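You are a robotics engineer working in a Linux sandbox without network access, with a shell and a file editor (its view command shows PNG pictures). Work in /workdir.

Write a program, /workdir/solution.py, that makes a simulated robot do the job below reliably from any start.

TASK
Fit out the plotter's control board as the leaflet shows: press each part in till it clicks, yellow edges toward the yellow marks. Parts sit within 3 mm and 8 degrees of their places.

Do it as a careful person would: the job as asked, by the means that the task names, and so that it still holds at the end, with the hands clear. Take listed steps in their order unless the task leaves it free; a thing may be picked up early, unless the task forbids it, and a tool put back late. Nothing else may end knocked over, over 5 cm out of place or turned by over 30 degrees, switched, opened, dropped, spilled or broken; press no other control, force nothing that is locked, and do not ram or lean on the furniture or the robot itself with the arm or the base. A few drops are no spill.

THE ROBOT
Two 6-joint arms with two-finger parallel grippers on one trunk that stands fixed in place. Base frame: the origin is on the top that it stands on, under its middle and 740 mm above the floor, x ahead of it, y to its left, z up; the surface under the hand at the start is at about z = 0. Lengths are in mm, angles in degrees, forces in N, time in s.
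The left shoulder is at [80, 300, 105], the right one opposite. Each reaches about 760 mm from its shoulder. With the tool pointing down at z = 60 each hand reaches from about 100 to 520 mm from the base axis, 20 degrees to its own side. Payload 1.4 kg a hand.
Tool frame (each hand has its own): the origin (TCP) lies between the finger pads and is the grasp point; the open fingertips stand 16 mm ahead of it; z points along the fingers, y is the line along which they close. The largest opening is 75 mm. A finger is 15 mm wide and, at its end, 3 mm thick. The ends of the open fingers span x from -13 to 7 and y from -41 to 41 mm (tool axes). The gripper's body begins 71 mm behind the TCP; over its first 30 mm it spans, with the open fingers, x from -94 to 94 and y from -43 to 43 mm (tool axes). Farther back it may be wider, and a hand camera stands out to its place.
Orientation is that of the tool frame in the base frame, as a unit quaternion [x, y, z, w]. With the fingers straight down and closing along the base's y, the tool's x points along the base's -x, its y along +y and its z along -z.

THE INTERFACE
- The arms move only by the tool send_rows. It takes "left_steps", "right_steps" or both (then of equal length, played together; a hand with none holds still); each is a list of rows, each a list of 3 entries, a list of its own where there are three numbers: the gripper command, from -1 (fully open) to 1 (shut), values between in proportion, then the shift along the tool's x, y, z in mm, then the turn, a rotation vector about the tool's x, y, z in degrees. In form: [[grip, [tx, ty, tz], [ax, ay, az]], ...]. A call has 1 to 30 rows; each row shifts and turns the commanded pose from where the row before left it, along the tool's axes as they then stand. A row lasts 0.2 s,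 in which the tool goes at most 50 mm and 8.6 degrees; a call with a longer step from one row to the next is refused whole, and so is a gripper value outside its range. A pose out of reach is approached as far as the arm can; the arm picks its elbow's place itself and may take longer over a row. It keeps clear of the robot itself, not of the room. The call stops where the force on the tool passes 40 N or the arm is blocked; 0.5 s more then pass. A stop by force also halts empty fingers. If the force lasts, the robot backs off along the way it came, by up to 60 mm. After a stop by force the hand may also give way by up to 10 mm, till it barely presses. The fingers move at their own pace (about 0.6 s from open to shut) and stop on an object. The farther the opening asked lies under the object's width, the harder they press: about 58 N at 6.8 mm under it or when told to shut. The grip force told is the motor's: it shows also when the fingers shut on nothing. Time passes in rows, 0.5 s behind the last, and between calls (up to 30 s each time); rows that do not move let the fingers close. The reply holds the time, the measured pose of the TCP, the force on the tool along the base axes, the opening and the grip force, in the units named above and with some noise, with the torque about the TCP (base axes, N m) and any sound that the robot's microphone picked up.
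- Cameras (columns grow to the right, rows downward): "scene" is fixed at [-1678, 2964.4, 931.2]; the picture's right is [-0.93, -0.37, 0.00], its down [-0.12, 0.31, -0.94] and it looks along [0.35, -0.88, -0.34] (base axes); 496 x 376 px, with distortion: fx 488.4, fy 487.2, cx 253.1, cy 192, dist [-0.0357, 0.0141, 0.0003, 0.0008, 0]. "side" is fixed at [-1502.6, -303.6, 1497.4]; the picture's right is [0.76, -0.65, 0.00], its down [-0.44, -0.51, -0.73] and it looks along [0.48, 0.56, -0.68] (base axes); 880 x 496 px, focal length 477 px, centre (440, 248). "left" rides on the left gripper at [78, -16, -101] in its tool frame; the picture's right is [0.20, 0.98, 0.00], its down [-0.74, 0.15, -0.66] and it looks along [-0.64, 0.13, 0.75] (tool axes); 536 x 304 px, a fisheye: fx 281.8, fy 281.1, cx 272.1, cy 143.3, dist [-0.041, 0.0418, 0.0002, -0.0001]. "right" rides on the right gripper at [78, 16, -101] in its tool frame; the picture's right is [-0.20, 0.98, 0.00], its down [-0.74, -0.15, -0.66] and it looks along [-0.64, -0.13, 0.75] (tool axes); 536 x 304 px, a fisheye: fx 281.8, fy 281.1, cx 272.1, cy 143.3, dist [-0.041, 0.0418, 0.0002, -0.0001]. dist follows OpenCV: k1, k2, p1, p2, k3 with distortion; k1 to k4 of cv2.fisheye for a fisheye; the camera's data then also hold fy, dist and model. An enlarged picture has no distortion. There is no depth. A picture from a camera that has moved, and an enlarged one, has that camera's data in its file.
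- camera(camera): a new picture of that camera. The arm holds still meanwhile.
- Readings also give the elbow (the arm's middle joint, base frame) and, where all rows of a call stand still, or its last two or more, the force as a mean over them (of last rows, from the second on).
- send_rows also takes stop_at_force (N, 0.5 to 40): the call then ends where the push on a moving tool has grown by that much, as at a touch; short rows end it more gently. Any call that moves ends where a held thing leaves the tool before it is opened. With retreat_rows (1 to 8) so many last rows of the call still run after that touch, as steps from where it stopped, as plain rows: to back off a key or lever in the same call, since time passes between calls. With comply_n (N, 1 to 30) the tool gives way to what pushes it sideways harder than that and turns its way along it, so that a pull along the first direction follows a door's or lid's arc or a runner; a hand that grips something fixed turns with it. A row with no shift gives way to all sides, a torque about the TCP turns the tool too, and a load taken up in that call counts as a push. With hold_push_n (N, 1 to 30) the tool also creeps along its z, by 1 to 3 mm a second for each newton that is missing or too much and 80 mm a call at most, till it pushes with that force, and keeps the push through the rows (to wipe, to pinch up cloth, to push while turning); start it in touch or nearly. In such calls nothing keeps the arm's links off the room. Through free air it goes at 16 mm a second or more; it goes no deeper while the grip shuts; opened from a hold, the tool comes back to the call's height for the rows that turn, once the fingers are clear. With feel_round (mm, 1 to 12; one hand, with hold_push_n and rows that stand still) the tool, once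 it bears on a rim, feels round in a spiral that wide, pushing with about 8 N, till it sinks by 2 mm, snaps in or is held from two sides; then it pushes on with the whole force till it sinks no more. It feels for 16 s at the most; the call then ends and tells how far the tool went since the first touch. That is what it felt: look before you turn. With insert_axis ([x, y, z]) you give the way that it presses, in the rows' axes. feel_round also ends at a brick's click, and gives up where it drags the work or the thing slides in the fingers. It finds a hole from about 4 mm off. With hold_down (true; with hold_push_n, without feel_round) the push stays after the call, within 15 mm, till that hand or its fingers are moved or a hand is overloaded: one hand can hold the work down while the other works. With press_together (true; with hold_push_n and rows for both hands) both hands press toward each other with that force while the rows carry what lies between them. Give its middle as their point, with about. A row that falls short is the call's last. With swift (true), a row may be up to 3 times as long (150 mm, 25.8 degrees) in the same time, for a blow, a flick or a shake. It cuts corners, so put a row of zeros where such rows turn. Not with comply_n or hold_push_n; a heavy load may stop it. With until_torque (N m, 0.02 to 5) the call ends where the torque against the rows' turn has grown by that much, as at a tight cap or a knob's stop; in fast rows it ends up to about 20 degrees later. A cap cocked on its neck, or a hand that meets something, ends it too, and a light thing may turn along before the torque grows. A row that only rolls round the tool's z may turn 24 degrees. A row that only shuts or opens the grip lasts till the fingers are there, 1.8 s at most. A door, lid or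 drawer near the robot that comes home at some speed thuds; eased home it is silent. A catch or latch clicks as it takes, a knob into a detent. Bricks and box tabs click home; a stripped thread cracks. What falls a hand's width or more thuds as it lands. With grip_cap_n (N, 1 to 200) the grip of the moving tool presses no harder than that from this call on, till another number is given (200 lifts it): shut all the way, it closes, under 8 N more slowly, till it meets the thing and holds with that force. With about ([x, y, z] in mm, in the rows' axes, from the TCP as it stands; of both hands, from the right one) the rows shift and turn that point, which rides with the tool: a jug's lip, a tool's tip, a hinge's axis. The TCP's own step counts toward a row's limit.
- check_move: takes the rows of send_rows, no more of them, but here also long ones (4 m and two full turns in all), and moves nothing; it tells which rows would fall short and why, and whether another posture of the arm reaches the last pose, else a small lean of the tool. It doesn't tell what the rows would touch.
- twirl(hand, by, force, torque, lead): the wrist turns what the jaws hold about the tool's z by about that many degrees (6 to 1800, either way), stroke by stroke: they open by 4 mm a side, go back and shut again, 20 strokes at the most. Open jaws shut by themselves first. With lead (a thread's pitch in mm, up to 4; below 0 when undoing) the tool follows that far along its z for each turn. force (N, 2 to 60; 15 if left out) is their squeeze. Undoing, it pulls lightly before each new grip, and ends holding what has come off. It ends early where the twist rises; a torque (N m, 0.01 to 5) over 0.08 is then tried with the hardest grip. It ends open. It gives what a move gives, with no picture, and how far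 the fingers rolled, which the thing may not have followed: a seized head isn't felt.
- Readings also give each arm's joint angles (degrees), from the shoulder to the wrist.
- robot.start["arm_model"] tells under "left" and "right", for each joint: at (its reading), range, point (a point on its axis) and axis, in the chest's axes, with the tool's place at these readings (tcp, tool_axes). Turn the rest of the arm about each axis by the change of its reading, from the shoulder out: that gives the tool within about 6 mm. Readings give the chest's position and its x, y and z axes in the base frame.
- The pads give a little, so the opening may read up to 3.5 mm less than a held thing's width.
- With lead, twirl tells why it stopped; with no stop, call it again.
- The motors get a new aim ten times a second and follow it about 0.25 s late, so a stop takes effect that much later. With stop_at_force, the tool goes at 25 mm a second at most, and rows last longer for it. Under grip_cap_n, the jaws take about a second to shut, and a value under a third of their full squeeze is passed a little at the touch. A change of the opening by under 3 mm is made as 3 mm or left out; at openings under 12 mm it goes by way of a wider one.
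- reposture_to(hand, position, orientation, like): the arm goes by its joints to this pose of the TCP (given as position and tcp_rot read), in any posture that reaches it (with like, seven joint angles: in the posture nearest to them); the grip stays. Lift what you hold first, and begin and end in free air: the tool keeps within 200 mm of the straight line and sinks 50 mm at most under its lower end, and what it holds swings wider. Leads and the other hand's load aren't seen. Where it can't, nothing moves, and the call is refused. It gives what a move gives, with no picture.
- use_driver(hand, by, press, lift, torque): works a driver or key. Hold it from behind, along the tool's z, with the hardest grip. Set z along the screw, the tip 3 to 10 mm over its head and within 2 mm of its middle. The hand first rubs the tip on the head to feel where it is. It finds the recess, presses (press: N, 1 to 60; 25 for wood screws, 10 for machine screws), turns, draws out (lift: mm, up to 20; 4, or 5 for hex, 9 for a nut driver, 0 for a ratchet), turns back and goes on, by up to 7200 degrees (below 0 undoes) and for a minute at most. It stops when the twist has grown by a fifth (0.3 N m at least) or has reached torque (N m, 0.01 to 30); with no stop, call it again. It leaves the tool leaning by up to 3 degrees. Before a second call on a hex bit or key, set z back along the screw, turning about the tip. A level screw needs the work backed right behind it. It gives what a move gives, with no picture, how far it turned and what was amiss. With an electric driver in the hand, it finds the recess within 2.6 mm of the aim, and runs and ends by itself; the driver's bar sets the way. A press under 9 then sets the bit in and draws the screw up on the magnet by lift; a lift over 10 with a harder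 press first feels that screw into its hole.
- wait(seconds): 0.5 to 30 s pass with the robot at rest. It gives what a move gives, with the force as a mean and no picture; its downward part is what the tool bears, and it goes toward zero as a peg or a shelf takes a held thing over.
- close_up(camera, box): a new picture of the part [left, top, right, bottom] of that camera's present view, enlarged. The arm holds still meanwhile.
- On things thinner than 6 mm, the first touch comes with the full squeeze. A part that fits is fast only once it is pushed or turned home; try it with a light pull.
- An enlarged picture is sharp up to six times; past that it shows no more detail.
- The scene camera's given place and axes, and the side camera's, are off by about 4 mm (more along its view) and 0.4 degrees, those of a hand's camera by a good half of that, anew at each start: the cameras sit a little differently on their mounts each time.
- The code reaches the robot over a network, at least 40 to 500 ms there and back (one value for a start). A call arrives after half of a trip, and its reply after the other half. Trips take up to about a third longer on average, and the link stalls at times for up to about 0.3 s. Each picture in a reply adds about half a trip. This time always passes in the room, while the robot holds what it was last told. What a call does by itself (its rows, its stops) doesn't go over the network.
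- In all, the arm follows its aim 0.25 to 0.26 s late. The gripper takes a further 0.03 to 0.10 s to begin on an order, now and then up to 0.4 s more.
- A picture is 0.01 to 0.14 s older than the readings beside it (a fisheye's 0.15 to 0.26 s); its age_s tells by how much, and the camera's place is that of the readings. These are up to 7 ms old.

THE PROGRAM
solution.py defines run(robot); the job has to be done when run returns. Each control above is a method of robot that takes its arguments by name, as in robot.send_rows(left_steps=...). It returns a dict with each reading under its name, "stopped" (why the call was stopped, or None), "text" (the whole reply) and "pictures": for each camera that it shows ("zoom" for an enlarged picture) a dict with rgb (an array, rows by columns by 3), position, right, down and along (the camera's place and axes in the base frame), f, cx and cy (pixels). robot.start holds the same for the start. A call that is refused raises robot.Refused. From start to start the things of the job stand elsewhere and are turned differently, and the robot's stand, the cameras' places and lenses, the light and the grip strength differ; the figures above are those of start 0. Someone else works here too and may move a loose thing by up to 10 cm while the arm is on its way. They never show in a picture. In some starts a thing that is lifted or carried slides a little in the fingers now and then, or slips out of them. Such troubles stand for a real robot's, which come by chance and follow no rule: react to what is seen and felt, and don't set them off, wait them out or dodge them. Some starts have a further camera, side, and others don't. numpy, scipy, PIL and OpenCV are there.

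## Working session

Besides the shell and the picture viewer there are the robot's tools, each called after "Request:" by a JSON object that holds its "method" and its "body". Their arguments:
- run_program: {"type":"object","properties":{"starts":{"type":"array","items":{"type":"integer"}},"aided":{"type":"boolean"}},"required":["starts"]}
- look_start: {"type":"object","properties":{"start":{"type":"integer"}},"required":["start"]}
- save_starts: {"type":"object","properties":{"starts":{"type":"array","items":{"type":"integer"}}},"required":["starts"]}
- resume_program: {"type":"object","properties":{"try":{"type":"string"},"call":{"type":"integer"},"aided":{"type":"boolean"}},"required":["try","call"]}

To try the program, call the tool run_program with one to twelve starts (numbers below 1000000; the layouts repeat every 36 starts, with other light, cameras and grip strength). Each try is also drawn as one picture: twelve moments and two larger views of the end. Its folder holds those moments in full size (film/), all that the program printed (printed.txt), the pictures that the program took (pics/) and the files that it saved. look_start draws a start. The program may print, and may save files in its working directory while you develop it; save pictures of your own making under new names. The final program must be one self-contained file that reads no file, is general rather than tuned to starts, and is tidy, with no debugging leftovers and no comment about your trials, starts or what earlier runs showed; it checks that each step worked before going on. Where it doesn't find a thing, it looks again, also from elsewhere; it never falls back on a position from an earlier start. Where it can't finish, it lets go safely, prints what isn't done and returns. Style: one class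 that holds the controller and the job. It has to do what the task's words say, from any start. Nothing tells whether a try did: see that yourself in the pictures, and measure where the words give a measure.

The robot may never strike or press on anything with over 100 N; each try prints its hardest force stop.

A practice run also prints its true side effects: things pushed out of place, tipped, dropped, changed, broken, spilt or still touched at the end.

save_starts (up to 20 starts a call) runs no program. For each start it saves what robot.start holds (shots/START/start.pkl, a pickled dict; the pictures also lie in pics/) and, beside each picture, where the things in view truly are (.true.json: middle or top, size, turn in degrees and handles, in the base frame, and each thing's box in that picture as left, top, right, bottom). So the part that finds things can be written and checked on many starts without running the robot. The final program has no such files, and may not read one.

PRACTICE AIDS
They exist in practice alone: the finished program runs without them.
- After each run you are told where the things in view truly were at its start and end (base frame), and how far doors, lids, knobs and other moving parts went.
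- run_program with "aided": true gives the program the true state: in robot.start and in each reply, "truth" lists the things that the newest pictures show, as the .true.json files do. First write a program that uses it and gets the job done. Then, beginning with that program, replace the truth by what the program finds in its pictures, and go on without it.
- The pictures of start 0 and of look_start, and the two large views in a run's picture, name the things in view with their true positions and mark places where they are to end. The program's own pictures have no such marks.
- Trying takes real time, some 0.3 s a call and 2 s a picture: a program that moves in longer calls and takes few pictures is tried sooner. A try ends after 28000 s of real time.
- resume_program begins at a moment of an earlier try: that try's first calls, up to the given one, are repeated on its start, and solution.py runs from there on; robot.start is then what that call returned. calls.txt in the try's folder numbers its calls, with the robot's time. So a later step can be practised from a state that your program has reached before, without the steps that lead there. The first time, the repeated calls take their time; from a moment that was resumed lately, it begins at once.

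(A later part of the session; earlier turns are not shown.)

```bash
cd /workdir; cat src/m_arm.py src/n_look.py
```

```text
# ---------------------------------------------------------------- the controller and the job

class Setback(Exception):
    """A step did not come off."""


NOMINAL = {hand: arm_model(hand) for hand in SIDE}
USUAL_ERRORS = np.array([0, 0, -1, 0, 0, 0, .05, .2, .35, 0, 0, -.6, 0, 0])
ERROR_SPREAD = np.array([1.5, 1.5, 2.5, 3, 3, 3.5, .05, .2, .5, 6, 5, 3, .6, .7])
DEADBAND = np.array([.2, .45, .35, .28, .35, .3])
STIFFNESS = np.array([24.4, 24.4, 24.4, 3.05, 3.05, 3.05])
FIXED = np.array([cuboid((-40, -35, 0), (35, 35, 900))]
                 + [cuboid((0, y - 50, 0), (110, y + 50, 150)) for y in (300, -300)]
                 + [cuboid((15, y - 105, 0), (105, y + 105, 22)) for y in (300, -300)])
PARKED = np.array([5., -30, 105, 75, 90, 0])
LOOKOUT = np.array([45., -5, 105, 70, 90, 0])
CRUISE = 60.
APPROACH = 65.
HANDOVER = 25.


class Fitter:
    def __init__(self, robot):
        self.robot, self.readings, pictures = robot, robot.start, robot.start['pictures']
        self.random = np.random.default_rng(0)
        self.arm = {hand: arm_model(hand, USUAL_ERRORS) for hand in SIDE}
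        self.command = {hand: self.joints(hand) for hand in SIDE}
        self.unsure = set(SIDE)
        self.grip = {hand: -1. for hand in SIDE}
        self.lens = {hand: lens_of(pictures[hand]) for hand in SIDE}
        self.given_mount = {hand: inv(forward(NOMINAL[hand], self.joints(hand))) @ camera_pose(pictures[hand]) for hand in SIDE}
        self.mount = dict(self.given_mount)
        self.gain = {hand: BENCH / bench_colour([pictures[hand]['rgb']]) for hand in SIDE}
        self.sightings, self.overviews, self.board, self.holders, self.parts = [], [], None, {}, []
        self.clicked = False
        self.leaflet = placed(shift(440, 0, 0) @ turn(1, 20), cuboid((0, -700, -100), (300, 700, 400)))

    # ------------------------------------------------------------ the arms

    def joints(self, hand):
        rotation = Rotation.from_quat(self.readings[hand + '_tcp_rot']).as_matrix()
        return backward(NOMINAL[hand], pose(rotation, self.readings[hand + '_position']))

    def tool(self, hand):
        return forward(self.arm[hand], self.joints(hand))

    def width(self, hand):
        return self.readings[hand + '_width']

    def listen(self):
        self.clicked |= any(sound in self.readings.get('heard', '') for sound in ('snap', 'click'))

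    def anchor(self, hand):
        """Sets the command to where the arm stands, since rows are counted from it."""
        joints = self.joints(hand)
        T = forward(NOMINAL[hand], joints)
        self.command[hand] = joints
        with suppress(self.robot.Refused):
            self.readings = self.robot.reposture_to(hand=hand, position=T[:3, 3].tolist(), like=np.insert(joints, 2, 0).tolist(),
                                                    orientation=Rotation.from_matrix(T[:3, :3]).as_quat().tolist())
            self.unsure.discard(hand)

    def rows(self, hand, commands):
        tools = forward(NOMINAL[hand], np.r_[[self.command[hand]], commands])
        return {hand + '_steps': [[self.grip[hand], step[:3, 3].tolist(), twist(step).tolist()]
                                  for step in inv(tools[:-1]) @ tools[1:]]}

    def send(self, hand, stops, speed=45., **options):
        """Plays joint commands from stop to stop, in rows no longer than speed. Tells whether they all ran."""
        commands = np.concatenate([paced(NOMINAL[hand], a, b, speed) for a, b in zip([self.command[hand], *stops], stops)])
        for part in np.split(commands, range(30, len(commands), 30)):
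            rows = self.rows(hand, part)
            near_other = norm(forward(self.arm[hand], part)[:, :3, 3] - self.tool(OTHER[hand])[:3, 3]).min() < 350
            if near_other and len(part) > 4 and 'would meet' in self.robot.check_move(**rows)['text']:
                return False
            self.readings = self.robot.send_rows(**rows, **options)
            self.listen()
            self.command[hand] = part[-1]
            if self.readings['stopped'] or 'out of reach' in self.readings['text']:
                self.command[hand] = self.joints(hand)
                self.unsure.add(hand)
                return False
        return True

    def follow(self, hand, stops, speed=45.):
        """Goes through the given joint angles, with the command ahead by what friction takes."""
        stops = stops + DEADBAND * np.clip(np.diff([self.joints(hand), *stops], axis=0) / .15, -1, 1)
        if not self.send(hand, [*stops, stops[-1]], speed):
            raise Setback('the arm was stopped on its way')

    def settle(self, hand, goal, tolerance=.4, tries=4):
        """Creeps up on joint angles till the fingertips are within the tolerance."""
        stuck = np.zeros(6)
        for _ in range(tries):
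            before = self.joints(hand)
            error = difference(forward(self.arm[hand], goal), self.tool(hand), 10 * Z)
            if norm(error[:3]) < tolerance and norm(error[3:]) < 1.2 * tolerance:
                return
            way = np.sign(goal - before) * (np.abs(goal - before) > tolerance * np.array([.06, .06, .06, .12, .15, .3]))
            lead = np.maximum(way * (self.command[hand] - before), .7 * DEADBAND) + stuck
            self.send(hand, [np.where(way, goal + way * lead, self.command[hand])] * 2)
            stuck = .25 * DEADBAND * (np.abs(self.joints(hand) - before) < .02) * np.abs(way)

    def glide(self, hand, T, speed=12., tolerance=None):
        """Takes the tool along a straight line to a pose nearby."""
        start = self.tool(hand)
        step = difference(T, start)
        shares = np.linspace(0, 1, int(norm(step[:3]) / speed) + 2)[1:]
        stops = backward(self.arm[hand], np.array([nudge(start, share * step, np.zeros(3)) for share in shares]))
        if slack(self.arm[hand], stops).min() < -1:
            raise Setback('the pose is out of reach')
        self.follow(hand, stops)
        if tolerance:
            self.settle(hand, stops[-1], tolerance)

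    def bear(self, hand, joints, force, rows=1, **options):
        """Commands the arm so that, at these joint angles, the fingertips bear on something with this force."""
        return self.send(hand, [joints + force @ jacobian(self.arm[hand], joints)[:3] / STIFFNESS] * rows, 20, **options)

    def set_width(self, hand, width, **options):
        self.grip[hand] = float(np.clip(1 - 2 * width / OPEN, -1, 1))
        self.send(hand, [self.command[hand]], **options)

    def load(self, hand):
        return next((part for part in self.parts if part.hand == hand), None)

    def arm_solids(self, hand, joints=None):
        upper, fore, wrist, tool = links(self.arm[hand], self.joints(hand) if joints is None else joints)
        return np.r_[placed(tool, gripper_solids(hand, round(self.width(hand), 1))),
                     [placed(wrist, cuboid((-35, -45, -40), (110, 45, 45))), placed(fore, cuboid((0, -40, 0), (275, 40, 95))),
                      placed(upper, cuboid((-35, -45, 0), (35, 45, 300)))]]

    def clearance(self, hand, joints, solids, floor=0., loaded=True):
        """The least gap between the arm with its load and the solids or a level floor, for each set of joint angles."""
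        points, part = np.r_[finger_points(round(self.width(hand)))[::7], body_points(hand)], self.load(hand)
        if part and loaded:
            points = np.r_[points, carry(part.held, part.shape.corners[::3])]
        points, limbs = carry(forward(self.arm[hand], joints), points), arm_points(self.arm[hand], joints)
        own = norm(points[..., None, :] - limbs[..., None, :6, :]).min((-1, -2)) - 45
        return np.min([gap(points, solids).min(-1), points[..., 2].min(-1) - floor, own,
                       gap(limbs[..., 4:, :], solids).min(-1) - 40], 0)

    def bench(self):
        """How far the bench top goes to the right and to the left; the board is at its middle."""
        return np.array([-410, 410]) if self.board is None else self.board[1, 3] + np.array([-650, 650])

    def furniture(self):
        beyond = [cuboid((-900, y, -900), (2000, y + 900, 2000)) for y in self.bench() + (-915, 15)]
        return np.r_[FIXED, beyond, [self.leaflet]]

    def surroundings(self, hand):
        return np.r_[self.furniture(), self.arm_solids(OTHER[hand]) - (0, 0, 0, 25)]

    def route(self, hand, goal):
        """Joint angles to pass through on a free way to the goal."""
        start, solids, arm = self.joints(hand), self.surroundings(hand), self.arm[hand]
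        ends = self.clearance(hand, np.array([start, goal]), solids, 55)

        def free(a, b):
            way = np.linspace(a, b, int(np.abs(b - a).max() / 2.5) + 3)
            tcp = forward(arm, np.r_[way, [start, goal]])[:, :3, 3]
            wanted = np.minimum(15, (ends - 2 + .2 * norm(tcp[:-2, None] - tcp[-2:])).min(1))
            return (self.clearance(hand, way, solids, 55) > wanted).all()

        if free(start, goal):
            return [goal]
        trees = [[start]], [[goal]]
        for count in range(600):
            near_end, far_end = trees[count % 2], trees[1 - count % 2]
            spread = self.random.uniform(2, 10 + count / 4)
            point = (start + self.random.uniform(-.1, 1.1) * (goal - start) if count % 3 else near_end[0][0])
            point = point + spread * (self.random.normal(size=6) - (0, .7, 0, 0, 0, 0))
            if slack(arm, point) > 2:
                near_way, far_way = (min(tree, key=lambda way: norm(way[-1] - point)) for tree in (near_end, far_end))
                if free(near_way[-1], point):
                    near_end.append(near_way + [point])
                    if free(point, far_way[-1]):
                        way = (near_way + [point] + far_way[::-1])[::1 if count % 2 == 0 else -1]
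                        for k in range(len(way) - 2, 0, -1):
                            if free(way[k - 1], way[k + 1]):
                                del way[k]
                        return way[1:]
        raise Setback('there is no free way for the arm')

    def travel(self, hand, goal):
        """Moves through free air to the given joint angles."""
        if hand in self.unsure:
            self.anchor(hand)
        self.follow(hand, self.route(hand, goal))

    def effort(self, hand, joints):
        """Roughly the seconds that it takes to go to these joint angles."""
        return np.abs(joints - self.joints(hand)).max(-1) / 35

    def park(self, hand):
        """Takes a hand up and out of the other's way."""
        options = PARKED - np.outer((0,) if self.board is None else (55, 40, 25, 10, 0), np.eye(6)[0])
        goal = options[np.argmax(np.minimum(self.clearance(hand, options, self.furniture()), 30))]
        if np.abs(self.joints(hand) - goal).max() > 3:
            self.travel(hand, goal)
    # ------------------------------------------------------------ the cameras

    def eye(self, hand):
        return self.tool(hand) @ self.mount[hand]

    def picture(self, hand, target=None, radius=0.):
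        """The hand camera's whole view, or a close-up of a ball round the target."""
        if target is None:
            picture = self.robot.camera(camera=hand)['pictures'][hand]
        else:
            point = carry(inv(self.eye(hand)), target)
            half = np.clip(self.lens[hand].focal[0] * radius / norm(point), 36, HEIGHT / 2)
            middle = np.clip(pixels(self.lens[hand], point), half, self.lens[hand].size - half)
            picture = self.robot.close_up(camera=hand, box=np.r_[middle - half, middle + half].tolist())['pictures']['zoom']
        view = Record(hand=hand, rgb=picture['rgb'], lens=lens_of(picture), width=self.width(hand), gain=self.gain[hand],
                      joints=backward(NOMINAL[hand], camera_pose(picture) @ inv(self.given_mount[hand])), cache={},
                      blockers=np.r_[gripper_solids(hand, 0)[:9], self.arm_solids(OTHER[hand]), self.arm_solids(hand)[-1:], FIXED[:3]])
        return self.update(view)

    def update(self, view):
        """Places a view by the latest calibration."""
        view.tool = forward(self.arm[view.hand], view.joints)
        view.blockers[:9] = placed(view.tool, gripper_solids(view.hand, round(view.width, 1))[:9])
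        view.eye = view.tool @ self.mount[view.hand]
        return view

    def postures(self, hand, eyes):
        """The free joint angles that put the camera at some of these poses."""
        joints = backward(self.arm[hand], eyes @ inv(self.mount[hand]))
        joints = joints[slack(self.arm[hand], joints) > 4][:300]
        return joints[self.clearance(hand, joints, self.surroundings(hand), 45) > 12]

    def vantages(self, hand, target, distance, heights=(35, 80), count=1500):
        """Free joint angles at which the camera has the target well before its fingers."""
        height = self.random.uniform(*heights, count)
        bearing, roll = self.random.uniform(0, 360, (2, count))
        return self.postures(hand, shift(target) @ turn(2, bearing) @ turn(1, 90 + height) @ shift(0, 0, -distance)
                             @ turn(2, roll) @ turn(0, -14))

    def sees(self, hand, joints, points):
        """Which points the camera has in plain view at these joint angles."""
        eye = forward(self.arm[hand], joints) @ self.mount[hand]
        local = carry(inv(eye), points)
        seen = (local[:, 2] > 50) & within(self.lens[hand], pixels(self.lens[hand], local), 5)
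        solids = np.r_[self.arm_solids(hand, joints)[[*range(9), -1]], FIXED, [self.leaflet], self.arm_solids(OTHER[hand])[8:]]
        seen[seen] = ~hidden(eye[:3, 3], points[seen], solids, 2)
        return seen

    # ------------------------------------------------------------ calibration

    def calibrate_mount(self, hand):
        """Finds where the camera sits on the hand from the look of the open fingers."""
        self.set_width(hand, OPEN)
        view = self.picture(hand, carry(self.tool(hand), 5 * Z), 56)
        fingers = finger_outline(view.width, self.mount[hand][:3, 3])
        fit = max((refine(fingers, [view], belief(view.tool, 3, .15), view.tool @ shift(.75 * a, b, .65 * a), (10, 8, 5, 3, 2, 2))
                   for a in (-3, -1, 1, 3) for b in (-3, -1, 1, 3)), key=lambda found: found.fit)
        if fit.fit > .55:
            self.mount[hand] = inv(fit.T) @ view.eye
        return fit.fit > .55

    def note_board(self, view, board):
        """Takes a sight of the board into the arms' errors and the board's place."""
        self.sightings.append((view.hand, view.joints, inv(view.eye) @ board))
        seen = {hand: [s for s in self.sightings if s[0] == hand] for hand in SIDE}

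        def misfit(x):
            errors = []
            for hand, own in zip(SIDE, x[2:].reshape(2, -1)):
                errors.append((own - USUAL_ERRORS) / ERROR_SPREAD)
                if seen[hand]:
                    _, joints, boards = map(np.array, zip(*seen[hand]))
                    boards = forward(arm_model(hand, own), joints) @ self.mount[hand] @ boards
                    errors.append((difference(boards, shift(*x[:2], BOARD_TOP) @ turn(2, -90)) / np.repeat([1, .22], 3)).ravel())
            return np.concatenate(errors)

        guess = np.r_[(board if self.board is None else self.board)[:2, 3], self.arm['left'].errors, self.arm['right'].errors]
        x = least_squares(misfit, guess, loss='soft_l1', f_scale=2, max_nfev=15, x_scale='jac').x
        self.board = shift(*x[:2], BOARD_TOP) @ turn(2, -90)
        self.arm = {hand: arm_model(hand, own) for hand, own in zip(SIDE, x[2:].reshape(2, -1))}
        self.update(view)

    def sight_board(self, view, spreads):
        """Looks for the board in a view, and learns from it if it shows well."""
        shape = board_shape()
        guess = shift(300, 0, BOARD_TOP) @ turn(2, -90) if self.board is None else self.board
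        for _ in range(3):
            start = swarm(*top_tints(shape, M.pcb), [view], guess, spreads, self.random, size=2000, rounds=8)[0]
            found = refine(shape, [view], belief(start, 30, 10), reaches=(8, 6, 4, 3, 2, 2))
            if found.fit > .58 and found.count > 600:
                self.note_board(view, found.T)
                return True
        return False

    def calibrate(self):
        for hand in SIDE:
            mounted = self.calibrate_mount(hand)
            self.park(hand)
            if not mounted:
                self.calibrate_mount(hand)
        for hand in SIDE:
            for heading in (0, -20, 20, -35):
                self.travel(hand, LOOKOUT + (heading, 0, 0, 0, 0, 0))
                self.overviews.append(self.picture(hand))
                if self.sight_board(self.overviews[-1], (50, 150, 10, 2, 2, 6) if self.board is None else (25, 25, 12, 3, 3, 4)):
                    break
            else:
                raise Setback('the board is not to be seen')
            self.park(OTHER[hand])
            for distance in (270, 210, 300, 200, 260, 240, 280, 330):
                earlier = np.array([joints for by, joints, _ in self.sightings if by == hand])
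                options = self.vantages(hand, self.board[:3, 3], distance)
                if len(earlier) < 5 and len(options):
                    novelty = norm((options[:, None] - earlier) * (1, 1, 1, 1, 1, .4)).min(1)
                    with suppress(Setback):
                        self.travel(hand, options[np.argmax(novelty - 15 * self.effort(hand, options))])
                        self.sight_board(self.picture(hand, self.board[:3, 3], 150), (6, 6, 5, 1, 1, 1))
                        if distance > 250:
                            self.overviews.append(self.picture(hand))
            self.park(hand)
```

```bash
cd /workdir; cat src/p_parts.py src/q_fit.py src/z_run.py
```

```text
    # ------------------------------------------------------------ planning how to hold a part

    def access(self, hand, shape, T, ways, play, solids):
        """The cost for a hand to come down with each of some grasps on a part at T; infinite where it can't."""
        arm, tools, cost = self.arm[hand], T @ ways.tool, np.full(len(ways.width), np.inf)
        k = np.nonzero((tools[:, 2, 2] < -.6) & (np.abs(tools[:, 2, 1]) < .5))[0]
        joints = backward(arm, np.array([tools[k], shift(0, 0, max(CRUISE - lowest(shape, T), 20)) @ tools[k]]))
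        reach = slack(arm, joints).min(0)
        k, joints, reach = k[reach > 1.5], joints[:, reach > 1.5], reach[reach > 1.5]
        if len(k):
            space = room(hand, tools[k], ways.width[k] + play, solids)
            free = self.clearance(hand, joints, self.furniture(), -99, False).min(0)
            cost[k] = np.where((space > .3) & (free > 8), 8 / np.maximum(space, .3) + 12 / reach + 60 / np.maximum(free, 8)
                               + 8 * (1 + tools[k, 2, 2]) + 60 * tools[k, 2, 1] ** 2, np.inf)
        return cost

    def placing(self, hand, part, ways, goals):
        """The cost of setting a part down at each goal with each grasp."""
        solids = self.things(part)
        sights = unit((goals[:, None] @ ways.tool @ self.mount[hand])[..., :3, 3] - goals[:, None, :3, 3])
        return (np.array([self.access(hand, part.shape, goal, ways, 6, solids) for goal in goals])
                + 60 * np.maximum(.6 - sights[..., 2], 0) * (goals[:, None, 2, 3] > BOARD_TOP))

    def relays(self, part, goals, count=50):
        """For each hand, some grasps to take a part over with, and what it costs from there to bring it to a goal."""
        ways = grasps(part.kind)
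        last = {hand: cheapest(ways, self.placing(hand, part, ways, goals).min(0), count, self.random) for hand in SIDE}
        relays = {}
        for hand in SIDE:
            between, final = cheapest(ways, np.zeros(len(ways.cost)), 70, self.random), last[OTHER[hand]]
            between.cost += HANDOVER + (passing(part.shape, hand, between, final) + final.cost).min(1, initial=np.inf)
            relays[hand] = Record(**{name: np.r_[values, vars(between)[name]] for name, values in vars(last[hand]).items()})
        return relays

    def prospects(self, hand, part, ways, goals, relays):
        """What it costs to bring a part from each grasp to a goal: at once, and by way of each of the other hand's relays."""
        onward = relays[OTHER[hand]]
        return self.placing(hand, part, ways, goals).min(0), HANDOVER + passing(part.shape, hand, ways, onward) + onward.cost

    def grounded(self, part):
        """A lying part's pose, raised or lowered onto what seems to bear it."""
        corners, heights = carry(part.T, part.shape.corners), np.arange(-9, 9, .5)
        points = corners[corners[:, 2] < corners[:, 2].min() + 2] + heights[:, None, None] * Z
        clear = np.minimum(gap(points, near(self.things(part), middle(part), 60)), points[..., 2]).min(1) > -.1
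        return shift(0, 0, min(heights[1:][clear[1:] & ~clear[:-1]], key=abs, default=0)) @ part.T

    def pickup(self, part, goals, relays):
        """The cost, hand and grasp of the best way to pick a part up."""
        ways, solids, best = grasps(part.kind), self.things(part), (np.inf, None, None)
        for hand in SIDE:
            cost = self.access(hand, part.shape, self.grounded(part), ways, 7, solids)
            direct = cheapest(ways, cost + self.placing(hand, part, ways, goals).min(0), 1, self.random)
            others = cheapest(ways, cost, 60, self.random)
            others.cost += self.prospects(hand, part, others, goals, relays)[1].min(1, initial=np.inf)
            for choice in direct, others:
                if choice.cost.min(initial=np.inf) < best[0]:
                    best = choice.cost.min(), hand, some(choice, choice.cost.argmin())
        return best

    # ------------------------------------------------------------ taking, passing and setting down

    def track(self, hand, part, shift_error, turn_error):
        """Takes a close look at a part that the hand is about to take."""
        view = self.masked(self.picture(hand, middle(part), part.shape.radius + 3 * shift_error + 4), part)
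        found = rated(part.shape, view, part.T, shift_error + 1, turn_error + 2)
        if not found.good and not (found.fit > .6 and found.count > 80):
            found = hypotheses(part.kind, view, middle(part))[0]
            part.sure = found.good and norm(difference(found.T, part.T)[3:]) < 25
            if not part.sure:
                raise Setback('the part is not where it was')
        if not note(part, found, view, loosened(part, shift_error, turn_error)):
            raise Setback('the part lies the other way round')

    def inspect(self, hand, part, errors=(1.5, .4, 1.5, 1.5, 5, 1.5)):
        """Looks how a part sits in the fingers, given the errors along the tool's axes. False if it is the other way round."""
        part.T = self.tool(hand) @ part.held
        view = self.masked(self.picture(hand, middle(part), part.shape.radius + 8), part)
        axes = np.kron(np.eye(2), view.tool[:3, :3])
        for doubt in (1, 3):
            known = Record(T=view.tool @ part.held, weight=axes @ np.diag((doubt * np.array(errors)) ** -2.) @ axes.T)
            found = scored(part.shape, view, hunt(part.shape, view, known))
            if found.good or found.fit > .55 and found.count > 80:
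                same = note(part, found, view, loosened(known, 3, 3))
                part.held = inv(view.tool) @ part.T
                return same
        return True

    def check_hold(self, part):
        if self.width(part.hand) < part.width - 3.5:
            part.T, part.hand, part.sure = self.tool(part.hand) @ part.held, None, False
            raise Setback('the part has left the fingers')

    def clasp(self, hand, part, way):
        """Shuts the fingers on a part, and checks by their gap that they have it."""
        self.set_width(hand, 0)
        if abs(self.width(hand) + .8 - way.width) > 2.5:
            self.set_width(hand, way.width + 10)
            self.glide(hand, self.tool(hand) @ shift(0, 0, -45))
            part.sure = False
            raise Setback('the fingers did not shut on the part')
        held = inv(self.tool(hand)) @ part.T
        held[1, 3] += (carry(inv(way.tool), part.shape.centre) - carry(held, part.shape.centre))[1]
        part.hand, part.held, part.width = hand, held, self.width(hand)

    def take(self, hand, part, way):
        """Picks a lying part up."""
        tool, openings = part.T @ way.tool, np.minimum(way.width + np.array([14., 10, 7]), OPEN)
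        space = room(hand, np.array([self.grounded(part) @ way.tool] * 3), openings, self.things(part))
        up, rise = unit(Z - tool[2, 1] * tool[:3, 1]), max(CRUISE - lowest(part.shape, part.T), 20)
        self.park(OTHER[hand])
        self.set_width(hand, openings[np.argmax(np.minimum(space, 2.5))])
        self.travel(hand, backward(self.arm[hand], shift(0, 0, rise) @ tool))
        self.track(hand, part, 2, 1)
        self.glide(hand, shift(14 * up) @ part.T @ way.tool)
        self.track(hand, part, .7, .4)
        if carry(part.T @ way.tool, finger_points(0))[:, 2].min() < lowest(part.shape, part.T) + 2.5:
            self.glide(hand, shift(5 * up) @ part.T @ way.tool, 5, .5)
            self.glide(hand, shift(-2 * up) @ part.T @ way.tool, 5)
        else:
            self.glide(hand, part.T @ way.tool, 5, .5)
        self.clasp(hand, part, way)
        self.glide(hand, shift(0, 0, rise) @ self.tool(hand))
        self.check_hold(part)
        self.inspect(hand, part)

    def meeting(self, giver, part, way):
        """The giver's joint angles at which the other hand can come up to the part and the giver can draw back."""
        taker, count = OTHER[giver], 6000
        poses = pose(Rotation.random(count, self.random).as_matrix(), self.random.uniform((240, -90, 130), (400, 90, 260), (count, 3)))
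        strokes = shift(np.outer((0, -.5, -1), APPROACH * Z))[:, None]
        joints = {giver: backward(self.arm[giver], poses @ inv(part.held) @ strokes), taker: backward(self.arm[taker], poses @ way.tool @ strokes)}
        reach = np.min([slack(self.arm[hand], joints[hand]) for hand in SIDE], (0, 1))
        best = np.inf, None
        for k in np.nonzero(reach > 6)[0][:80]:
            free = min(self.clearance(hand, joints[hand][:, k], self.furniture(), 60).min() for hand in SIDE)
            apart = min(gap(arm_points(self.arm[hand], joints[hand][0, k]), self.arm_solids(OTHER[hand], joints[OTHER[hand]][0, k])).min()
                        for hand in SIDE)
            cost = 200 / reach[k] + 200 / max(free, 1) + 600 / max(apart - 50, 1) + sum(self.effort(hand, joints[hand][0, k]) for hand in SIDE)
            if free > 12 and apart > 65 and cost < best[0]:
                best = cost, joints[giver][0, k]
        return best[1]

    def hand_over(self, part, way, joints):
        """Passes a part to the other hand, with the giver at these joint angles."""
        giver, taker, width = part.hand, OTHER[part.hand], part.width
        self.park(taker)
        self.set_width(taker, way.width + 10)
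        self.travel(giver, joints)
        self.check_hold(part)
        self.inspect(giver, part, (1, .4, 1, 1, 3, 1))
        try:
            self.travel(taker, backward(self.arm[taker], part.T @ way.tool @ shift(0, 0, -APPROACH)))
            self.track(taker, part, 4, 1.5)
            for distance in (30, 12):
                self.glide(taker, part.T @ way.tool @ shift(0, 0, -distance))
                with suppress(Setback):
                    self.track(taker, part, .7, .4)
            self.glide(taker, part.T @ way.tool, 5, .5)
            self.clasp(taker, part, way)
        except Setback:
            self.back_off(taker, part)
            raise
        self.set_width(giver, width + 9)
        self.back_off(giver, part)
        self.check_hold(part)
        self.inspect(taker, part)

    def back_off(self, hand, part):
        """Draws an empty hand back from a part in the other one."""
        distance = APPROACH - norm(self.tool(hand)[:3, 3] - middle(part))
        if distance > 0:
            self.glide(hand, self.tool(hand) @ shift(0, 0, -distance))
        self.park(hand)

    def let_go(self, part):
        """Opens the fingers just enough and draws them up from a part that stands by itself."""
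        hand, part.T = part.hand, self.tool(part.hand) @ part.held
        self.anchor(hand)
        self.set_width(hand, part.width + 6.5)
        part.hand, part.weight = None, belief(part.T, 2, 4).weight
        self.glide(hand, shift(0, 0, max(CRUISE - lowest(part.shape, part.T), 20)) @ self.tool(hand))

    def resting_places(self, part, count):
        """Poses in which a part would lie by itself on the bare bench top, with room round it."""
        places = self.random.uniform((140, -330, 0), (460, 330, 0), (600, 3)) + self.board[1, 3] * Y
        places = places[gap(places + 6 * Z, np.r_[self.things(part), self.furniture()]) > 45][:count]
        rests = resting_poses(part.kind)
        return shift(places) @ turn(2, self.random.uniform(0, 360, len(places))) @ rests[np.arange(len(places)) % len(rests)]

    def set_aside(self, part):
        """Lays the held part on the bench top."""
        hand, goals = part.hand, self.resting_places(part, 200)
        cost = self.placing(hand, part, one_way(inv(part.held), part.width), goals)[:, 0]
        if not np.isfinite(cost.min(initial=np.inf)):
            raise Setback('there is no place to lay the part')
        tool = goals[cost.argmin()] @ inv(part.held)
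        self.park(OTHER[hand])
        self.travel(hand, backward(self.arm[hand], shift(0, 0, CRUISE) @ tool))
        self.glide(hand, shift(0, 0, .5) @ tool, 8, .5)
        self.let_go(part)
    # ------------------------------------------------------------ fitting parts

    def watch(self, part, T):
        """Brings the other camera to where it sees the held part at T, across the line of sight of the hand's own."""
        hand, other, point = part.hand, OTHER[part.hand], carry(T, part.shape.centre)
        joints = backward(self.arm[hand], T @ inv(part.held))
        arm, corners = self.arm_solids(hand, joints), carry(T, part.shape.corners)
        own = unit(point - carry(T @ inv(part.held), self.mount[hand][:3, 3]))
        options = np.concatenate([self.vantages(other, point, distance, (22, 60), 2500) for distance in (215, 270, 340)])
        options = options[self.clearance(other, options, arm) > 35]
        eyes, solids = (forward(self.arm[other], options) @ self.mount[other])[:, :3, 3], np.r_[arm, near(self.lying(), point, 60)]
        cost = 30 * (unit(point - eyes) @ own) ** 2 + norm(point - eyes) / 30 + self.effort(other, options)
        best = np.argsort(cost)[:80]
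        cost = cost[best] + [40 * hidden(eye, corners, solids, -.5).mean() for eye in eyes[best]]
        for k in best[np.argsort(cost)[:3]]:
            with suppress(Setback):
                return self.travel(other, options[k])
        raise Setback('there is no place to watch from')

    def sight_socket(self, hand, seat):
        """A close look at a socket, and the board's place as this hand finds it."""
        view = self.picture(hand, carry(self.board @ seat, 12 * Z), 62)
        found = refine(board_shape(), [self.masked(view)], belief(self.board, 2.5, .4), reaches=(14, 10, 6, 4, 3, 2))
        if found.fit < .5:
            found = hunt(board_shape(), self.masked(view), belief(self.board, 4, .6))
        if found.fit < .45:
            raise Setback('the socket is not to be seen')
        return view, found.T

    def sight_fit(self, part, seat, doubt):
        """Finds with both cameras how the part sits in the fingers and where its seat is for that hand."""
        (own, board), (other, seen) = (self.sight_socket(hand, seat) for hand in (part.hand, OTHER[part.hand]))
        other.eye = board @ inv(seen) @ other.eye
        views = [self.masked(view, part) for view in (own, other)]
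        for view in views:
            view.blockers = np.r_[view.blockers, near(placed(board, board_shape().solids), carry(board, seat[:3, 3]), 30)]
        known = belief(own.tool @ part.held, doubt, 1.5 * doubt)
        found = refine(part.shape, views, known, reaches=(8, 5, 3, 2, 2))
        if doubt > 1 or found.fit < .6:
            first = hunt(part.shape, views[0], known)
            start = hunt(part.shape, views[1], loosened(first, 1.5, 1.5)).T
            found = max(found, refine(part.shape, views, known, start, (5, 3, 2, 2)), key=lambda each: each.fit)
        if found.fit < .45:
            raise Setback('the part does not sit in the fingers as it should')
        part.T, part.held = found.T, inv(own.tool) @ found.T
        return board @ seat

    def enter(self, part, seat, goal):
        """Lines the held part up over its socket and lets it down. Returns the seat's place, and whether the part sank in."""
        hand, rim = part.hand, KINDS[part.kind].shoulder
        for _ in range(4):
            self.glide(hand, shift(0, 0, rim + 2.5) @ goal @ inv(part.held), 5, .3)
            goal = self.sight_fit(part, seat, 1)
            error = difference(part.T, goal)
            if norm(error[:2]) + part.shape.radius * np.radians(abs(error[5])) < .6:
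                break
        self.glide(hand, shift(0, 0, rim - 2.5) @ goal @ inv(part.held), 5)
        self.bear(hand, self.joints(hand), -6 * Z, 2)
        goal = self.sight_fit(part, seat, 1)
        return goal, difference(part.T, goal)[2] < rim - 1.5

    def press(self, part):
        """Presses the held part straight down, ever harder, till it clicks."""
        hand, joints = part.hand, self.joints(part.hand)
        for force in (14, 22, 29, 35):
            if not self.clicked and not self.bear(hand, joints, -force * Z, 4):
                return
        self.bear(hand, joints, -2 * Z)

    def insert(self, part, seat):
        """Brings the held part over its socket and presses it in. Tells whether it clicked."""
        hand, rim, goal = part.hand, KINDS[part.kind].shoulder, self.board @ seat
        self.park(OTHER[hand])
        self.travel(hand, backward(self.arm[hand], shift(0, 0, CRUISE + 5 - goal[2, 3]) @ goal @ inv(part.held)))
        self.check_hold(part)
        if not self.inspect(hand, part, (1, .4, 1, 1, 3, 1)):
            return False
        self.watch(part, shift(0, 0, rim) @ goal)
        self.glide(hand, shift(0, 0, rim + 14) @ goal @ inv(part.held))
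        goal = self.sight_fit(part, seat, 2)
        self.clicked = False
        for _ in range(5):
            goal, entered = self.enter(part, seat, goal)
            if entered:
                self.press(part)
            if self.clicked:
                self.let_go(part)
                return True
            self.bear(hand, self.joints(hand), np.zeros(3))
            self.glide(hand, shift(0, 0, rim + 2.5 - difference(part.T, goal)[2]) @ self.tool(hand))
        self.glide(hand, shift(0, 0, 20) @ self.tool(hand))
        return False

    def in_the_way(self, goal, part):
        """A loose part that lies too near to where another is to go."""
        corners = carry(goal, np.r_[part.shape.corners, [part.shape.centre]])
        return next((other for other in self.loose() if other is not part
                     and min(gap(corners, placed(other.T, other.shape.solids)).min(),
                             gap(carry(other.T, other.shape.corners), placed(goal, part.shape.solids)).min()) < 12), None)

    def pass_on(self, part, onward, costs):
        """Hands the part over with the best grasp for which both arms can meet. Tells whether there was one."""
        for k in np.argsort(costs)[:min(12, np.isfinite(costs).sum())]:
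            joints = self.meeting(part.hand, part, some(onward, k))
            if joints is not None:
                self.hand_over(part, some(onward, k), joints)
                return True
        return False

    def advance(self, step):
        """Makes the next move toward one of the leaflet's steps."""
        kind, x, y = STEPS[step]
        seats = seats_of(kind, x, y)
        goals, part = self.board @ seats, next((part for part in self.parts if part.hand), None)
        if part and part.kind != kind:
            return self.set_aside(part)
        if part:
            way = one_way(inv(part.held), part.width + .8)
            direct = self.placing(part.hand, part, way, goals)[:, 0]
            if direct.min() < 45:
                if self.insert(part, seats[direct.argmin()]):
                    part.step = step
                return
            relays = self.relays(part, goals, 400)
            if not self.pass_on(part, relays[OTHER[part.hand]], self.prospects(part.hand, part, way, goals, relays)[1][0]):
                self.set_aside(part)
            return
        choice = [part for part in self.loose() if part.kind == kind]
        if not choice:
            raise Setback(f'no {kind} is to be found')
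        other = self.in_the_way(goals[0], choice[0])
        if other and other.kind != kind:
            part, goals = other, self.resting_places(other, 8)
            choice = [other]
        elif other:
            choice = [other]
        relays = self.relays(choice[0], goals)
        (cost, hand, way), part = min(((self.pickup(part, goals, relays), part) for part in choice), key=lambda plan: plan[0][0])
        if hand is None:
            raise Setback(f'the {part.kind} can not be taken')
        self.take(hand, part, way)

    def recover(self):
        """Lifts the hands clear and looks again for the parts that are in doubt."""
        for hand in SIDE:
            if hand in self.unsure:
                self.anchor(hand)
            rise = CRUISE + 15 - self.tool(hand)[2, 3]
            if rise > 5:
                self.glide(hand, shift(0, 0, rise) @ self.tool(hand))
        for part in self.loose():
            if not part.sure:
                self.forget(part)
                self.search(middle(part))

    def work(self):
        self.calibrate()
        self.search()
        for step in range(len(STEPS)):
            for _ in range(12):
                if not any(part.step == step for part in self.parts):
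                    try:
                        self.advance(step)
                    except Setback:
                        with suppress(Setback):
                            self.recover()
        for hand in SIDE:
            self.park(hand)
def run(robot):
    Fitter(robot).work()
```

```bash
cd /workdir; cat src/g_search.py src/o_survey.py
```

```text
# ---------------------------------------------------------------- recognising parts

CELLS = 26
PLAY = 6


def colours_of(shape):
    return [material for material in np.unique(shape.material) if material < M.metal]


def window(centre, cell, count):
    """Points of a square grid round a point of the camera's frame, at right angles to the line of sight."""
    steps = (np.arange(count) - count / 2 + .5) * cell
    return carry(facing(centre), np.stack([*np.meshgrid(steps, steps), np.full((count, count), norm(centre))], -1))


@lru_cache(None)
def templates(kind):
    """The part's colours and edge directions as they show from all round."""
    shape = part_shape(kind)
    cell, poses, rows = shape.radius / 11.5, [], []
    rays = window(220 * Z, cell / 2, 2 * CELLS).reshape(-1, 3)
    for direction in directions(220):
        T = inv(facing(direction)) @ shift(-shape.centre)
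        eye = carry(inv(T), -220 * Z)
        label = shape.material[cast(shape, eye, rays @ T[:3, :3])[1]].reshape(CELLS, 2, CELLS, 2)
        layers = [(label == colour).mean((1, 3)) * (3 if colour == M.yellow else 1) / 250 for colour in colours_of(shape)]
        lines = outline(shape, eye)
        points, out = carry(T, lines.point), lines.out @ T[:3, :3].T
        at = (points[:, 1::-1] * 220 / (220 + points[:, 2:]) / cell + CELLS / 2).astype(int).clip(0, CELLS - 1)
        weight = np.where(lines.inner == lines.outer, .4, 1)
        for wave in (np.cos, np.sin):
            layers.append(np.zeros((CELLS, CELLS)))
            np.add.at(layers[-1], tuple(at.T), 2.5 * weight / weight.sum() * wave(2 * np.arctan2(out[:, 1], out[:, 0])))
        poses.append(T)
        rows.append(np.ravel(layers))
    return poses, np.array(rows, 'f4')


def likely_poses(kind, view, point, keep):
    """Rough poses in which a part near the point would look most like the view."""
    shape, (poses, rows) = part_shape(kind), templates(kind)
    centre, cell, count = carry(inv(view.eye), point), shape.radius / 11.5, 56
    uv = pixels(view.lens, window(centre, cell / 4, 4 * count))
    seen = in_sight(view, uv)
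    image = sample(contrast(view, 1.), uv)
    dx, dy = cv2.Sobel(image, -1, 1, 0) / 8, cv2.Sobel(image, -1, 0, 1) / 8
    energy = (dx * dx + dy * dy).sum(2) + .04
    layers = [cv2.GaussianBlur(sample(evidence(view, colour), uv) * seen, (0, 0), 1) for colour in colours_of(shape)]
    layers += [cv2.GaussianBlur(wave.sum(2) / energy * seen, (0, 0), 2) for wave in (dx * dx - dy * dy, 2 * dx * dy)]
    layers = np.stack([cv2.resize(layer, (count, count), interpolation=cv2.INTER_AREA) for layer in layers], -1)
    square, found = window(Z, 1, CELLS + 2 * PLAY)[..., :2], []
    for angle in range(0, 360, 10):
        turned = sample(layers, square @ turn(2, -angle)[:2, :2] + count / 2 - .5)
        turned[..., -2:] = turned[..., -2:] @ turn(2, 2 * angle)[:2, :2]
        patches = np.lib.stride_tricks.sliding_window_view(turned, (CELLS, CELLS), (0, 1))
        score = patches.reshape((2 * PLAY + 1) ** 2, -1) @ rows.T
        for k in np.argsort(-score.max(0))[:12]:
            y, x = (np.array(divmod(score[:, k].argmax(), 2 * PLAY + 1)) - PLAY) * cell
            found.append((score[:, k].max(), turn(2, angle) @ shift(x, y, norm(centre)) @ poses[k]))
    best = []
    for _, T in sorted(found, key=lambda entry: -entry[0]):
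        if len(best) < keep and all(np.trace(T[:3, :3].T @ U[:3, :3]) < 2.8 for U in best):
            best.append(T)
    return [view.eye @ facing(centre) @ T for T in best]


def agreement(shape, T, view, count=64):
    """How well the view's colours suit a pose: the mean evidence where the shape is coloured, that for
    its yellow edge in square millimetres, and the share of it that shows."""
    points = carry(view.eye, window(carry(inv(view.eye) @ T, shape.centre), 2 * shape.radius / count, count)).reshape(-1, 3)
    eye = carry(inv(T), view.eye[:3, 3])
    rays = carry(inv(T), points) - eye
    depth, index, _ = cast(shape, eye, rays)
    label = shape.material[index]
    points, label = carry(T, eye + depth[label < M.metal, None] * rays[label < M.metal]), label[label < M.metal]
    seen = shows(view, points)
    uv, label = project(view, points[seen])[None], label[seen]
    if len(label) < 30:
        return Record(colour=0., yellow=0., share=0.)
    values = np.choose(label, [sample(evidence(view, m), uv)[0] if m in label else 0 for m in range(M.metal)])
    return Record(colour=values.mean(), share=seen.mean(),
                  yellow=values[label == M.yellow].sum() * (2 * shape.radius / count) ** 2)


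def scored(shape, view, found):
    """Adds a score for edges and colours together to a fitted pose."""
    vars(found).update(vars(agreement(shape, found.T, view)))
    found.score = found.fit + .4 * found.colour + .06 * np.tanh(found.yellow / 15)
    found.good = found.fit > .5 and found.score > .62 and found.count > 60
    return found


def rated(shape, view, T, shift_error, turn_error, **options):
    """The pose near T that suits a view best, with its score."""
    return scored(shape, view, hunt(shape, view, belief(T, shift_error, turn_error), **options))


def hypotheses(kind, view, point):
    """The poses that a part of this kind near the point may have, the likeliest first."""
    shape = part_shape(kind)
    found = [rated(shape, view, T, 4, 7, size=600, keep=1) for T in likely_poses(kind, view, point, 6)]
    best = max(found, key=lambda each: each.score).T
    found += [rated(shape, view, best @ turn(2, angle), 3, 4) for angle in (0, 180)]
    return sorted(found, key=lambda each: -each.score)


# ---------------------------------------------------------------- clues on the bench

SPOT_ROWS = (234, 600)
SPOTS = grid(3. * np.arange(SPOT_ROWS[0]) - 40, 3. * np.arange(SPOT_ROWS[1]) - 900, (12,)).astype('f4')
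NEUTRAL = (M.white, M.grey, M.black, M.metal)


def spot_map(index, values):
    return np.bincount(index, values, len(SPOTS)).astype('f4').reshape(SPOT_ROWS)


def chart(view, spots, board, solids):
    """Lays a wide view out on the bench: at which spots it shows each kind's colour that is not the board's own."""
    eye = view.eye[:3, 3]
    index = np.nonzero(norm(spots - eye) < 2.1 * eye[2])[0]
    index = index[within(view.lens, project(view, spots[index]), 2)]
    index = index[~hidden(eye, spots[index], view.blockers[:9], 2)]
    index = index[~hidden(eye, spots[index], np.r_[view.blockers[9:], solids], 8)]
    uv, shape = np.array_split(project(view, spots[index])[None], 8, 1), board_shape()
    behind = shape.material[cast(shape, carry(inv(board), eye), (spots[index] - eye) @ board[:3, :3])[1]]

    def showing(material):
        return np.concatenate([sample(evidence(view, material), part)[0] for part in uv])

    def clear_of(*materials):
        return cv2.dilate(spot_map(index, np.isin(behind, materials)), np.ones((3, 3))).ravel()[index] == 0

    odd = np.maximum(-np.max([*map(showing, (M.table, M.pink, M.pcb))], 0), 0) * clear_of(*NEUTRAL, M.yellow, M.green, M.orange)
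    clues = {}
    for kind, row in KINDS.items():
        colour = MATERIALS.index(row.colour)
        clues[kind] = (np.maximum(showing(colour), 0) * (clear_of(*NEUTRAL) if colour in NEUTRAL else clear_of(colour))
                       + odd * (.5 if kind == 'controller' else .15))
    return Record(eye=eye, index=index, points=spots[index], clues=clues)


def strike(sheet, solids):
    """Takes the clues out of a chart that these solids account for."""
    rays = sheet.points - sheet.eye
    covered = hidden(sheet.eye, sheet.eye + rays * (sheet.eye[2] / -rays[:, 2:]), solids, 4)
    for values in sheet.clues.values():
        values[covered] = 0


def clue_map(sheets, kind):
    """How much of a part's colour shows round each spot, as a share of what is usual."""
    index = np.concatenate([sheet.index for sheet in sheets])
    size = KINDS[kind].blob / 3
    total, seen = (cv2.GaussianBlur(spot_map(index, values), (0, 0), size)
                   for values in (np.concatenate([sheet.clues[kind] for sheet in sheets]), None))
    share = total / (seen + .5)
    bands = [cv2.morphologyEx(share, cv2.MORPH_OPEN, np.ones(size)) for size in ((1, 23), (23, 1))]
    return (share - np.maximum(*bands)).ravel()


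# ---------------------------------------------------------------- what is known of a part

def new_part(kind, T):
    """A part lies at T, unless a hand has it at the pose held in its tool frame. Once fitted, it has a step."""
    return Record(kind=kind, shape=part_shape(kind), T=T, weight=belief(T, 30, 30).weight, view=None, sure=False,
                  yellow=0., hand=None, held=None, width=0., step=None)


def middle(part):
    return carry(part.T, part.shape.centre)


def lowest(shape, T):
    return carry(T, shape.corners)[..., 2].min(-1)


def note(part, found, view, known):
    """Takes a sight of a part into its pose. Tells whether the yellow edge is on the side where it was thought to be."""
    part.T, part.weight = merged(part.shape, known, found, view)
    part.view = view
    if part.kind == 'knob' and not part.hand and part.T[2, 2] < -.7:
        part.T = part.T @ shift(0, 0, 17.5) @ turn(0, 180)
    part.yellow += np.tanh((found.yellow - agreement(part.shape, found.T @ turn(2, 180), view).yellow) / 15)
    if part.yellow < -.3:
        part.T, part.yellow = part.T @ turn(2, 180), -part.yellow
        return False
    return True
    # ------------------------------------------------------------ finding things

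    def loose(self):
        return [part for part in self.parts if not part.hand and part.step is None]

    def forget(self, part):
        self.parts = [other for other in self.parts if other is not part]

    def lying(self, but=None):
        """The solids of the parts that no hand holds."""
        return np.concatenate([np.zeros((0, FACES, 4)), *(placed(part.T, part.shape.solids) for part in self.parts
                                                          if part is not but and not part.hand)])

    def things(self, but=None):
        """The solids of all that lies on the bench."""
        return np.concatenate([placed(self.board, board_shape().solids), self.lying(but),
                               *(placed(T, holder_shape(number).solids) for number, T in self.holders.items())])

    def masked(self, view, but=None):
        """The view with all parts but one as things that may hide others."""
        held = [placed(self.tool(part.hand) @ part.held, part.shape.solids) for part in self.parts if part.hand and part is not but]
        return Record(**{**vars(view), 'blockers': np.concatenate([view.blockers, self.lying(but), *held])})

    def place_leaflet(self, views):
        guess = shift(530, self.board[1, 3], 0) @ turn(2, -90) @ turn(0, 64)
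        start = swarm(*leaflet_tints(), views, guess, (35, 100, 1, .3, .3, 6), self.random, size=1200, rounds=8)[0]
        found = refine(leaflet_shape(), views, belief(start, (15, 15, 1), (.3, .3, 4)), reaches=(8, 6, 4, 3, 2))
        if found.fit > .35 and found.count > 150:
            self.leaflet = placed(found.T, cuboid((-215, -5, -130), (215, 302, 4)))
        return found.fit > .5 and found.count > 150

    def place_holder(self, number, views):
        shape = holder_shape(number)
        guess = self.holders.get(number, self.board @ shift(540 * number - 270, 0, -BOARD_TOP))
        views = [view for view in views if shows(view, guess[None, :3, 3] + grid((-40, 40), (-60, 60), (5,))).sum() > 1][-4:]
        if not views:
            return False
        start = swarm(*top_tints(shape, M.pink), views, guess, (40, 40, 1, .2, .2, 14), self.random, size=1000)[0]
        found = refine(shape, views, belief(start, (10, 10, 1), (.3, .3, 5)), reaches=(6, 4, 3, 2))
        if found.fit > .4 and found.count > 300:
            self.holders[number] = found.T
        return found.fit > .5 and found.count > 300

    def spots(self):
        """Where the middle of a part may be, and how likely that is."""
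        spots = SPOTS.copy()
        x, y, _ = np.abs(carry(inv(self.board), spots)).T
        spots[(x < 112) & (y < 75), 2] += BOARD_TOP
        reach = np.hypot(spots[:, 0] - 60, np.abs(spots[:, 1]) - 300)
        chance = (x < 625) * (reach < 700) * (spots[:, 0] > 0) * np.exp(-.5 * (x / 420) ** 2 - .5 * (y / 260) ** 2)
        return spots, chance

    def overlook(self, wanted):
        """Takes a wide picture of the spots that are wanted most."""
        spots, best = self.spots()[0], (0, None, None)
        points = spots[self.random.choice(len(spots), 250, p=wanted / wanted.sum())]
        for hand in SIDE:
            targets = points[self.random.integers(len(points), size=1500)]
            bearing, roll, height, distance = self.random.uniform((0, 0, 50, 280), (360, 360, 90, 420), (1500, 4)).T
            eyes = shift(targets) @ turn(2, bearing) @ turn(1, 90 + height) @ shift(-distance[:, None] * Z) @ turn(2, roll) @ turn(0, -10)
            for joints in self.postures(hand, eyes)[:40]:
                eye = (forward(self.arm[hand], joints) @ self.mount[hand])[:3, 3]
                gain = self.sees(hand, joints, points[norm(points - eye) < 1.8 * eye[2]]).sum() / (12 + self.effort(hand, joints))
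                best = max(best, (gain, hand, joints), key=lambda option: option[0])
        _, hand, joints = best
        if hand is None:
            raise Setback('there is no place to look from')
        self.park(OTHER[hand])
        self.travel(hand, joints)
        return self.picture(hand)

    def view_cost(self, hand, joints, point, earlier):
        """How badly a point shows from a posture; also when that is too much like earlier lines of sight."""
        sight = point - (forward(self.arm[hand], joints) @ self.mount[hand])[:3, 3]
        alike = max((unit(sight) @ unit(point - eye) for eye in earlier), default=0)
        hidden_share = 1 - self.sees(hand, joints, point + grid((-22, 22), (-22, 22), (8,))).mean()
        return 40 * hidden_share + max(norm(sight) - 240, 0) / 15 + 40 * max(unit(sight)[2] + .62, 0) + 60 * max(alike - .75, 0)

    def face(self, point, earlier=()):
        """Brings a camera to where it sees a point well, unless one is there. Returns its hand."""
        options = [(self.view_cost(hand, self.joints(hand), point, earlier), hand, None) for hand in SIDE]
        if min(options)[0] < 4:
            return min(options)[1]
        for hand, distance in itertools.product(SIDE, (205, 270, 340)):
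            postures = self.vantages(hand, point, distance, (42, 75), 500)
            for joints in postures[np.argsort(self.effort(hand, postures) + self.random.uniform(0, 2, len(postures)))[:14]]:
                options.append((self.view_cost(hand, joints, point, earlier) + self.effort(hand, joints) + 1, hand, joints))
        _, hand, joints = min(options, key=lambda option: option[0])
        if joints is not None:
            self.park(OTHER[hand])
            self.travel(hand, joints)
        return hand

    def examine(self, point, kinds, earlier):
        """Takes a close look at a clue. Returns the part that is there, if any, and where the camera was."""
        view = self.masked(self.picture(self.face(point, earlier), point, 42))
        kind, found = max(((kind, hypotheses(kind, view, point)[0]) for kind in kinds), key=lambda entry: entry[1].score)
        part = new_part(kind, found.T)
        if not (found.good and -8 < lowest(part.shape, part.T) < 36 and gap(middle(part), self.lying()) > 2):
            return None, view.eye[:3, 3]
        note(part, found, view, part)
        self.parts.append(part)
        return part, view.eye[:3, 3]

    def study(self, part):
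        """Looks at a part from other sides, till two views agree on its pose. Forgets it if it isn't there."""
        eyes = [part.view.eye[:3, 3]]
        for _ in range(3):
            view = self.masked(self.picture(self.face(middle(part), eyes), middle(part), part.shape.radius + 16), part)
            eyes.append(view.eye[:3, 3])
            fresh = hypotheses(part.kind, view, middle(part))[:3] + [rated(part.shape, view, part.T, 3, 4)]
            new, old = max(((new, rated(part.shape, part.view, new.T, 3, 3)) for new in fresh),
                           key=lambda pair: pair[0].score + pair[1].score)
            if new.good:
                first, part.yellow = (old, part.view) if old.good else (new, view), 1.
                note(part, *first, belief(new.T, 30, 30))
                if old.good:
                    note(part, new, view, loosened(part, 1.5, .5))
                    part.sure = True
                    return
        self.forget(part)

    def missing(self):
        return Counter(kind for kind, _, _ in STEPS) - Counter(part.kind for part in self.parts)

    def leads(self, sheets, misses, least):
        """The spots where missing parts seem to be, each with the kinds that it may be."""
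        spots, chance = self.spots()
        maps = {kind: clue_map(sheets, kind) * (chance > 0) for kind in self.missing()}
        for part in self.parts:
            for values in maps.values():
                values[norm(spots[:, :2] - middle(part)[:2]) < part.shape.radius * (.6 if part.sure else 1.2)] = 0
        for point, kinds, _ in misses:
            for kind in maps.keys() & kinds:
                maps[kind][norm(spots - point) < 20] *= .55
        leads = []
        for kind, values in maps.items():
            k = values.argmax()
            if values[k] > least:
                leads.append((spots[k].astype(float), [other for other in maps if maps[other][k] >= .6 * values[k]], values[k]))
        return leads

    def nearness(self, point, earlier=()):
        return min(self.view_cost(hand, self.joints(hand), point, earlier) for hand in SIDE)

    def search(self, around=None, rounds=16):
        """Looks over the bench till all parts are found, first of all round a given point."""
        spots, chance = self.spots()
        if around is not None:
            chance = chance * (.02 + np.exp(-.5 * (norm(spots - around) / 70) ** 2))
        views, self.overviews = [self.update(view) for view in self.overviews], []
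        furniture = [partial(self.place_holder, number) for number in (0, 1)] + [self.place_leaflet] * bool(views)
        sheets, misses, seen = [], [], np.zeros(len(spots))
        for count in range(rounds):
            if count or not views:
                with suppress(Setback):
                    views.append(self.overlook(chance * .15 ** seen))
            furniture = [place for place in furniture if not (views and place(views))]
            for view in views[len(sheets):]:
                sheets.append(chart(view, spots, self.board, np.r_[FIXED[3:], [self.leaflet - (0, 0, 0, 6)]]))
                strike(sheets[-1], self.lying())
                seen[sheets[-1].index] += 1
            while sheets and self.follow_lead(sheets, misses, max(.4 - .035 * count, .1)):
                pass
            if not self.missing():
                return

    def follow_lead(self, sheets, misses, least):
        """Takes the handiest close look that is due. Tells whether there was one."""
        looks = [(self.nearness(point) - 10 * strength, point, kinds, None) for point, kinds, strength in self.leads(sheets, misses, least)]
        looks += [(self.nearness(middle(part), [part.view.eye[:3, 3]]), middle(part), None, part) for part in self.loose() if not part.sure]
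        if not looks:
            return False
        _, point, kinds, part = min(looks, key=lambda look: look[0])
        try:
            if part:
                self.study(part)
                if part.sure:
                    for sheet in sheets:
                        strike(sheet, placed(part.T, part.shape.solids))
                else:
                    misses.append((point, [part.kind], part.view.eye[:3, 3]))
            else:
                found, eye = self.examine(point, kinds, [eye for other, _, eye in misses if norm(other - point) < 25])
                misses.append((point, [] if found else kinds, eye))
        except Setback:
            self.forget(part)
            misses.append((point, list(KINDS), point + Z))
        return True
```

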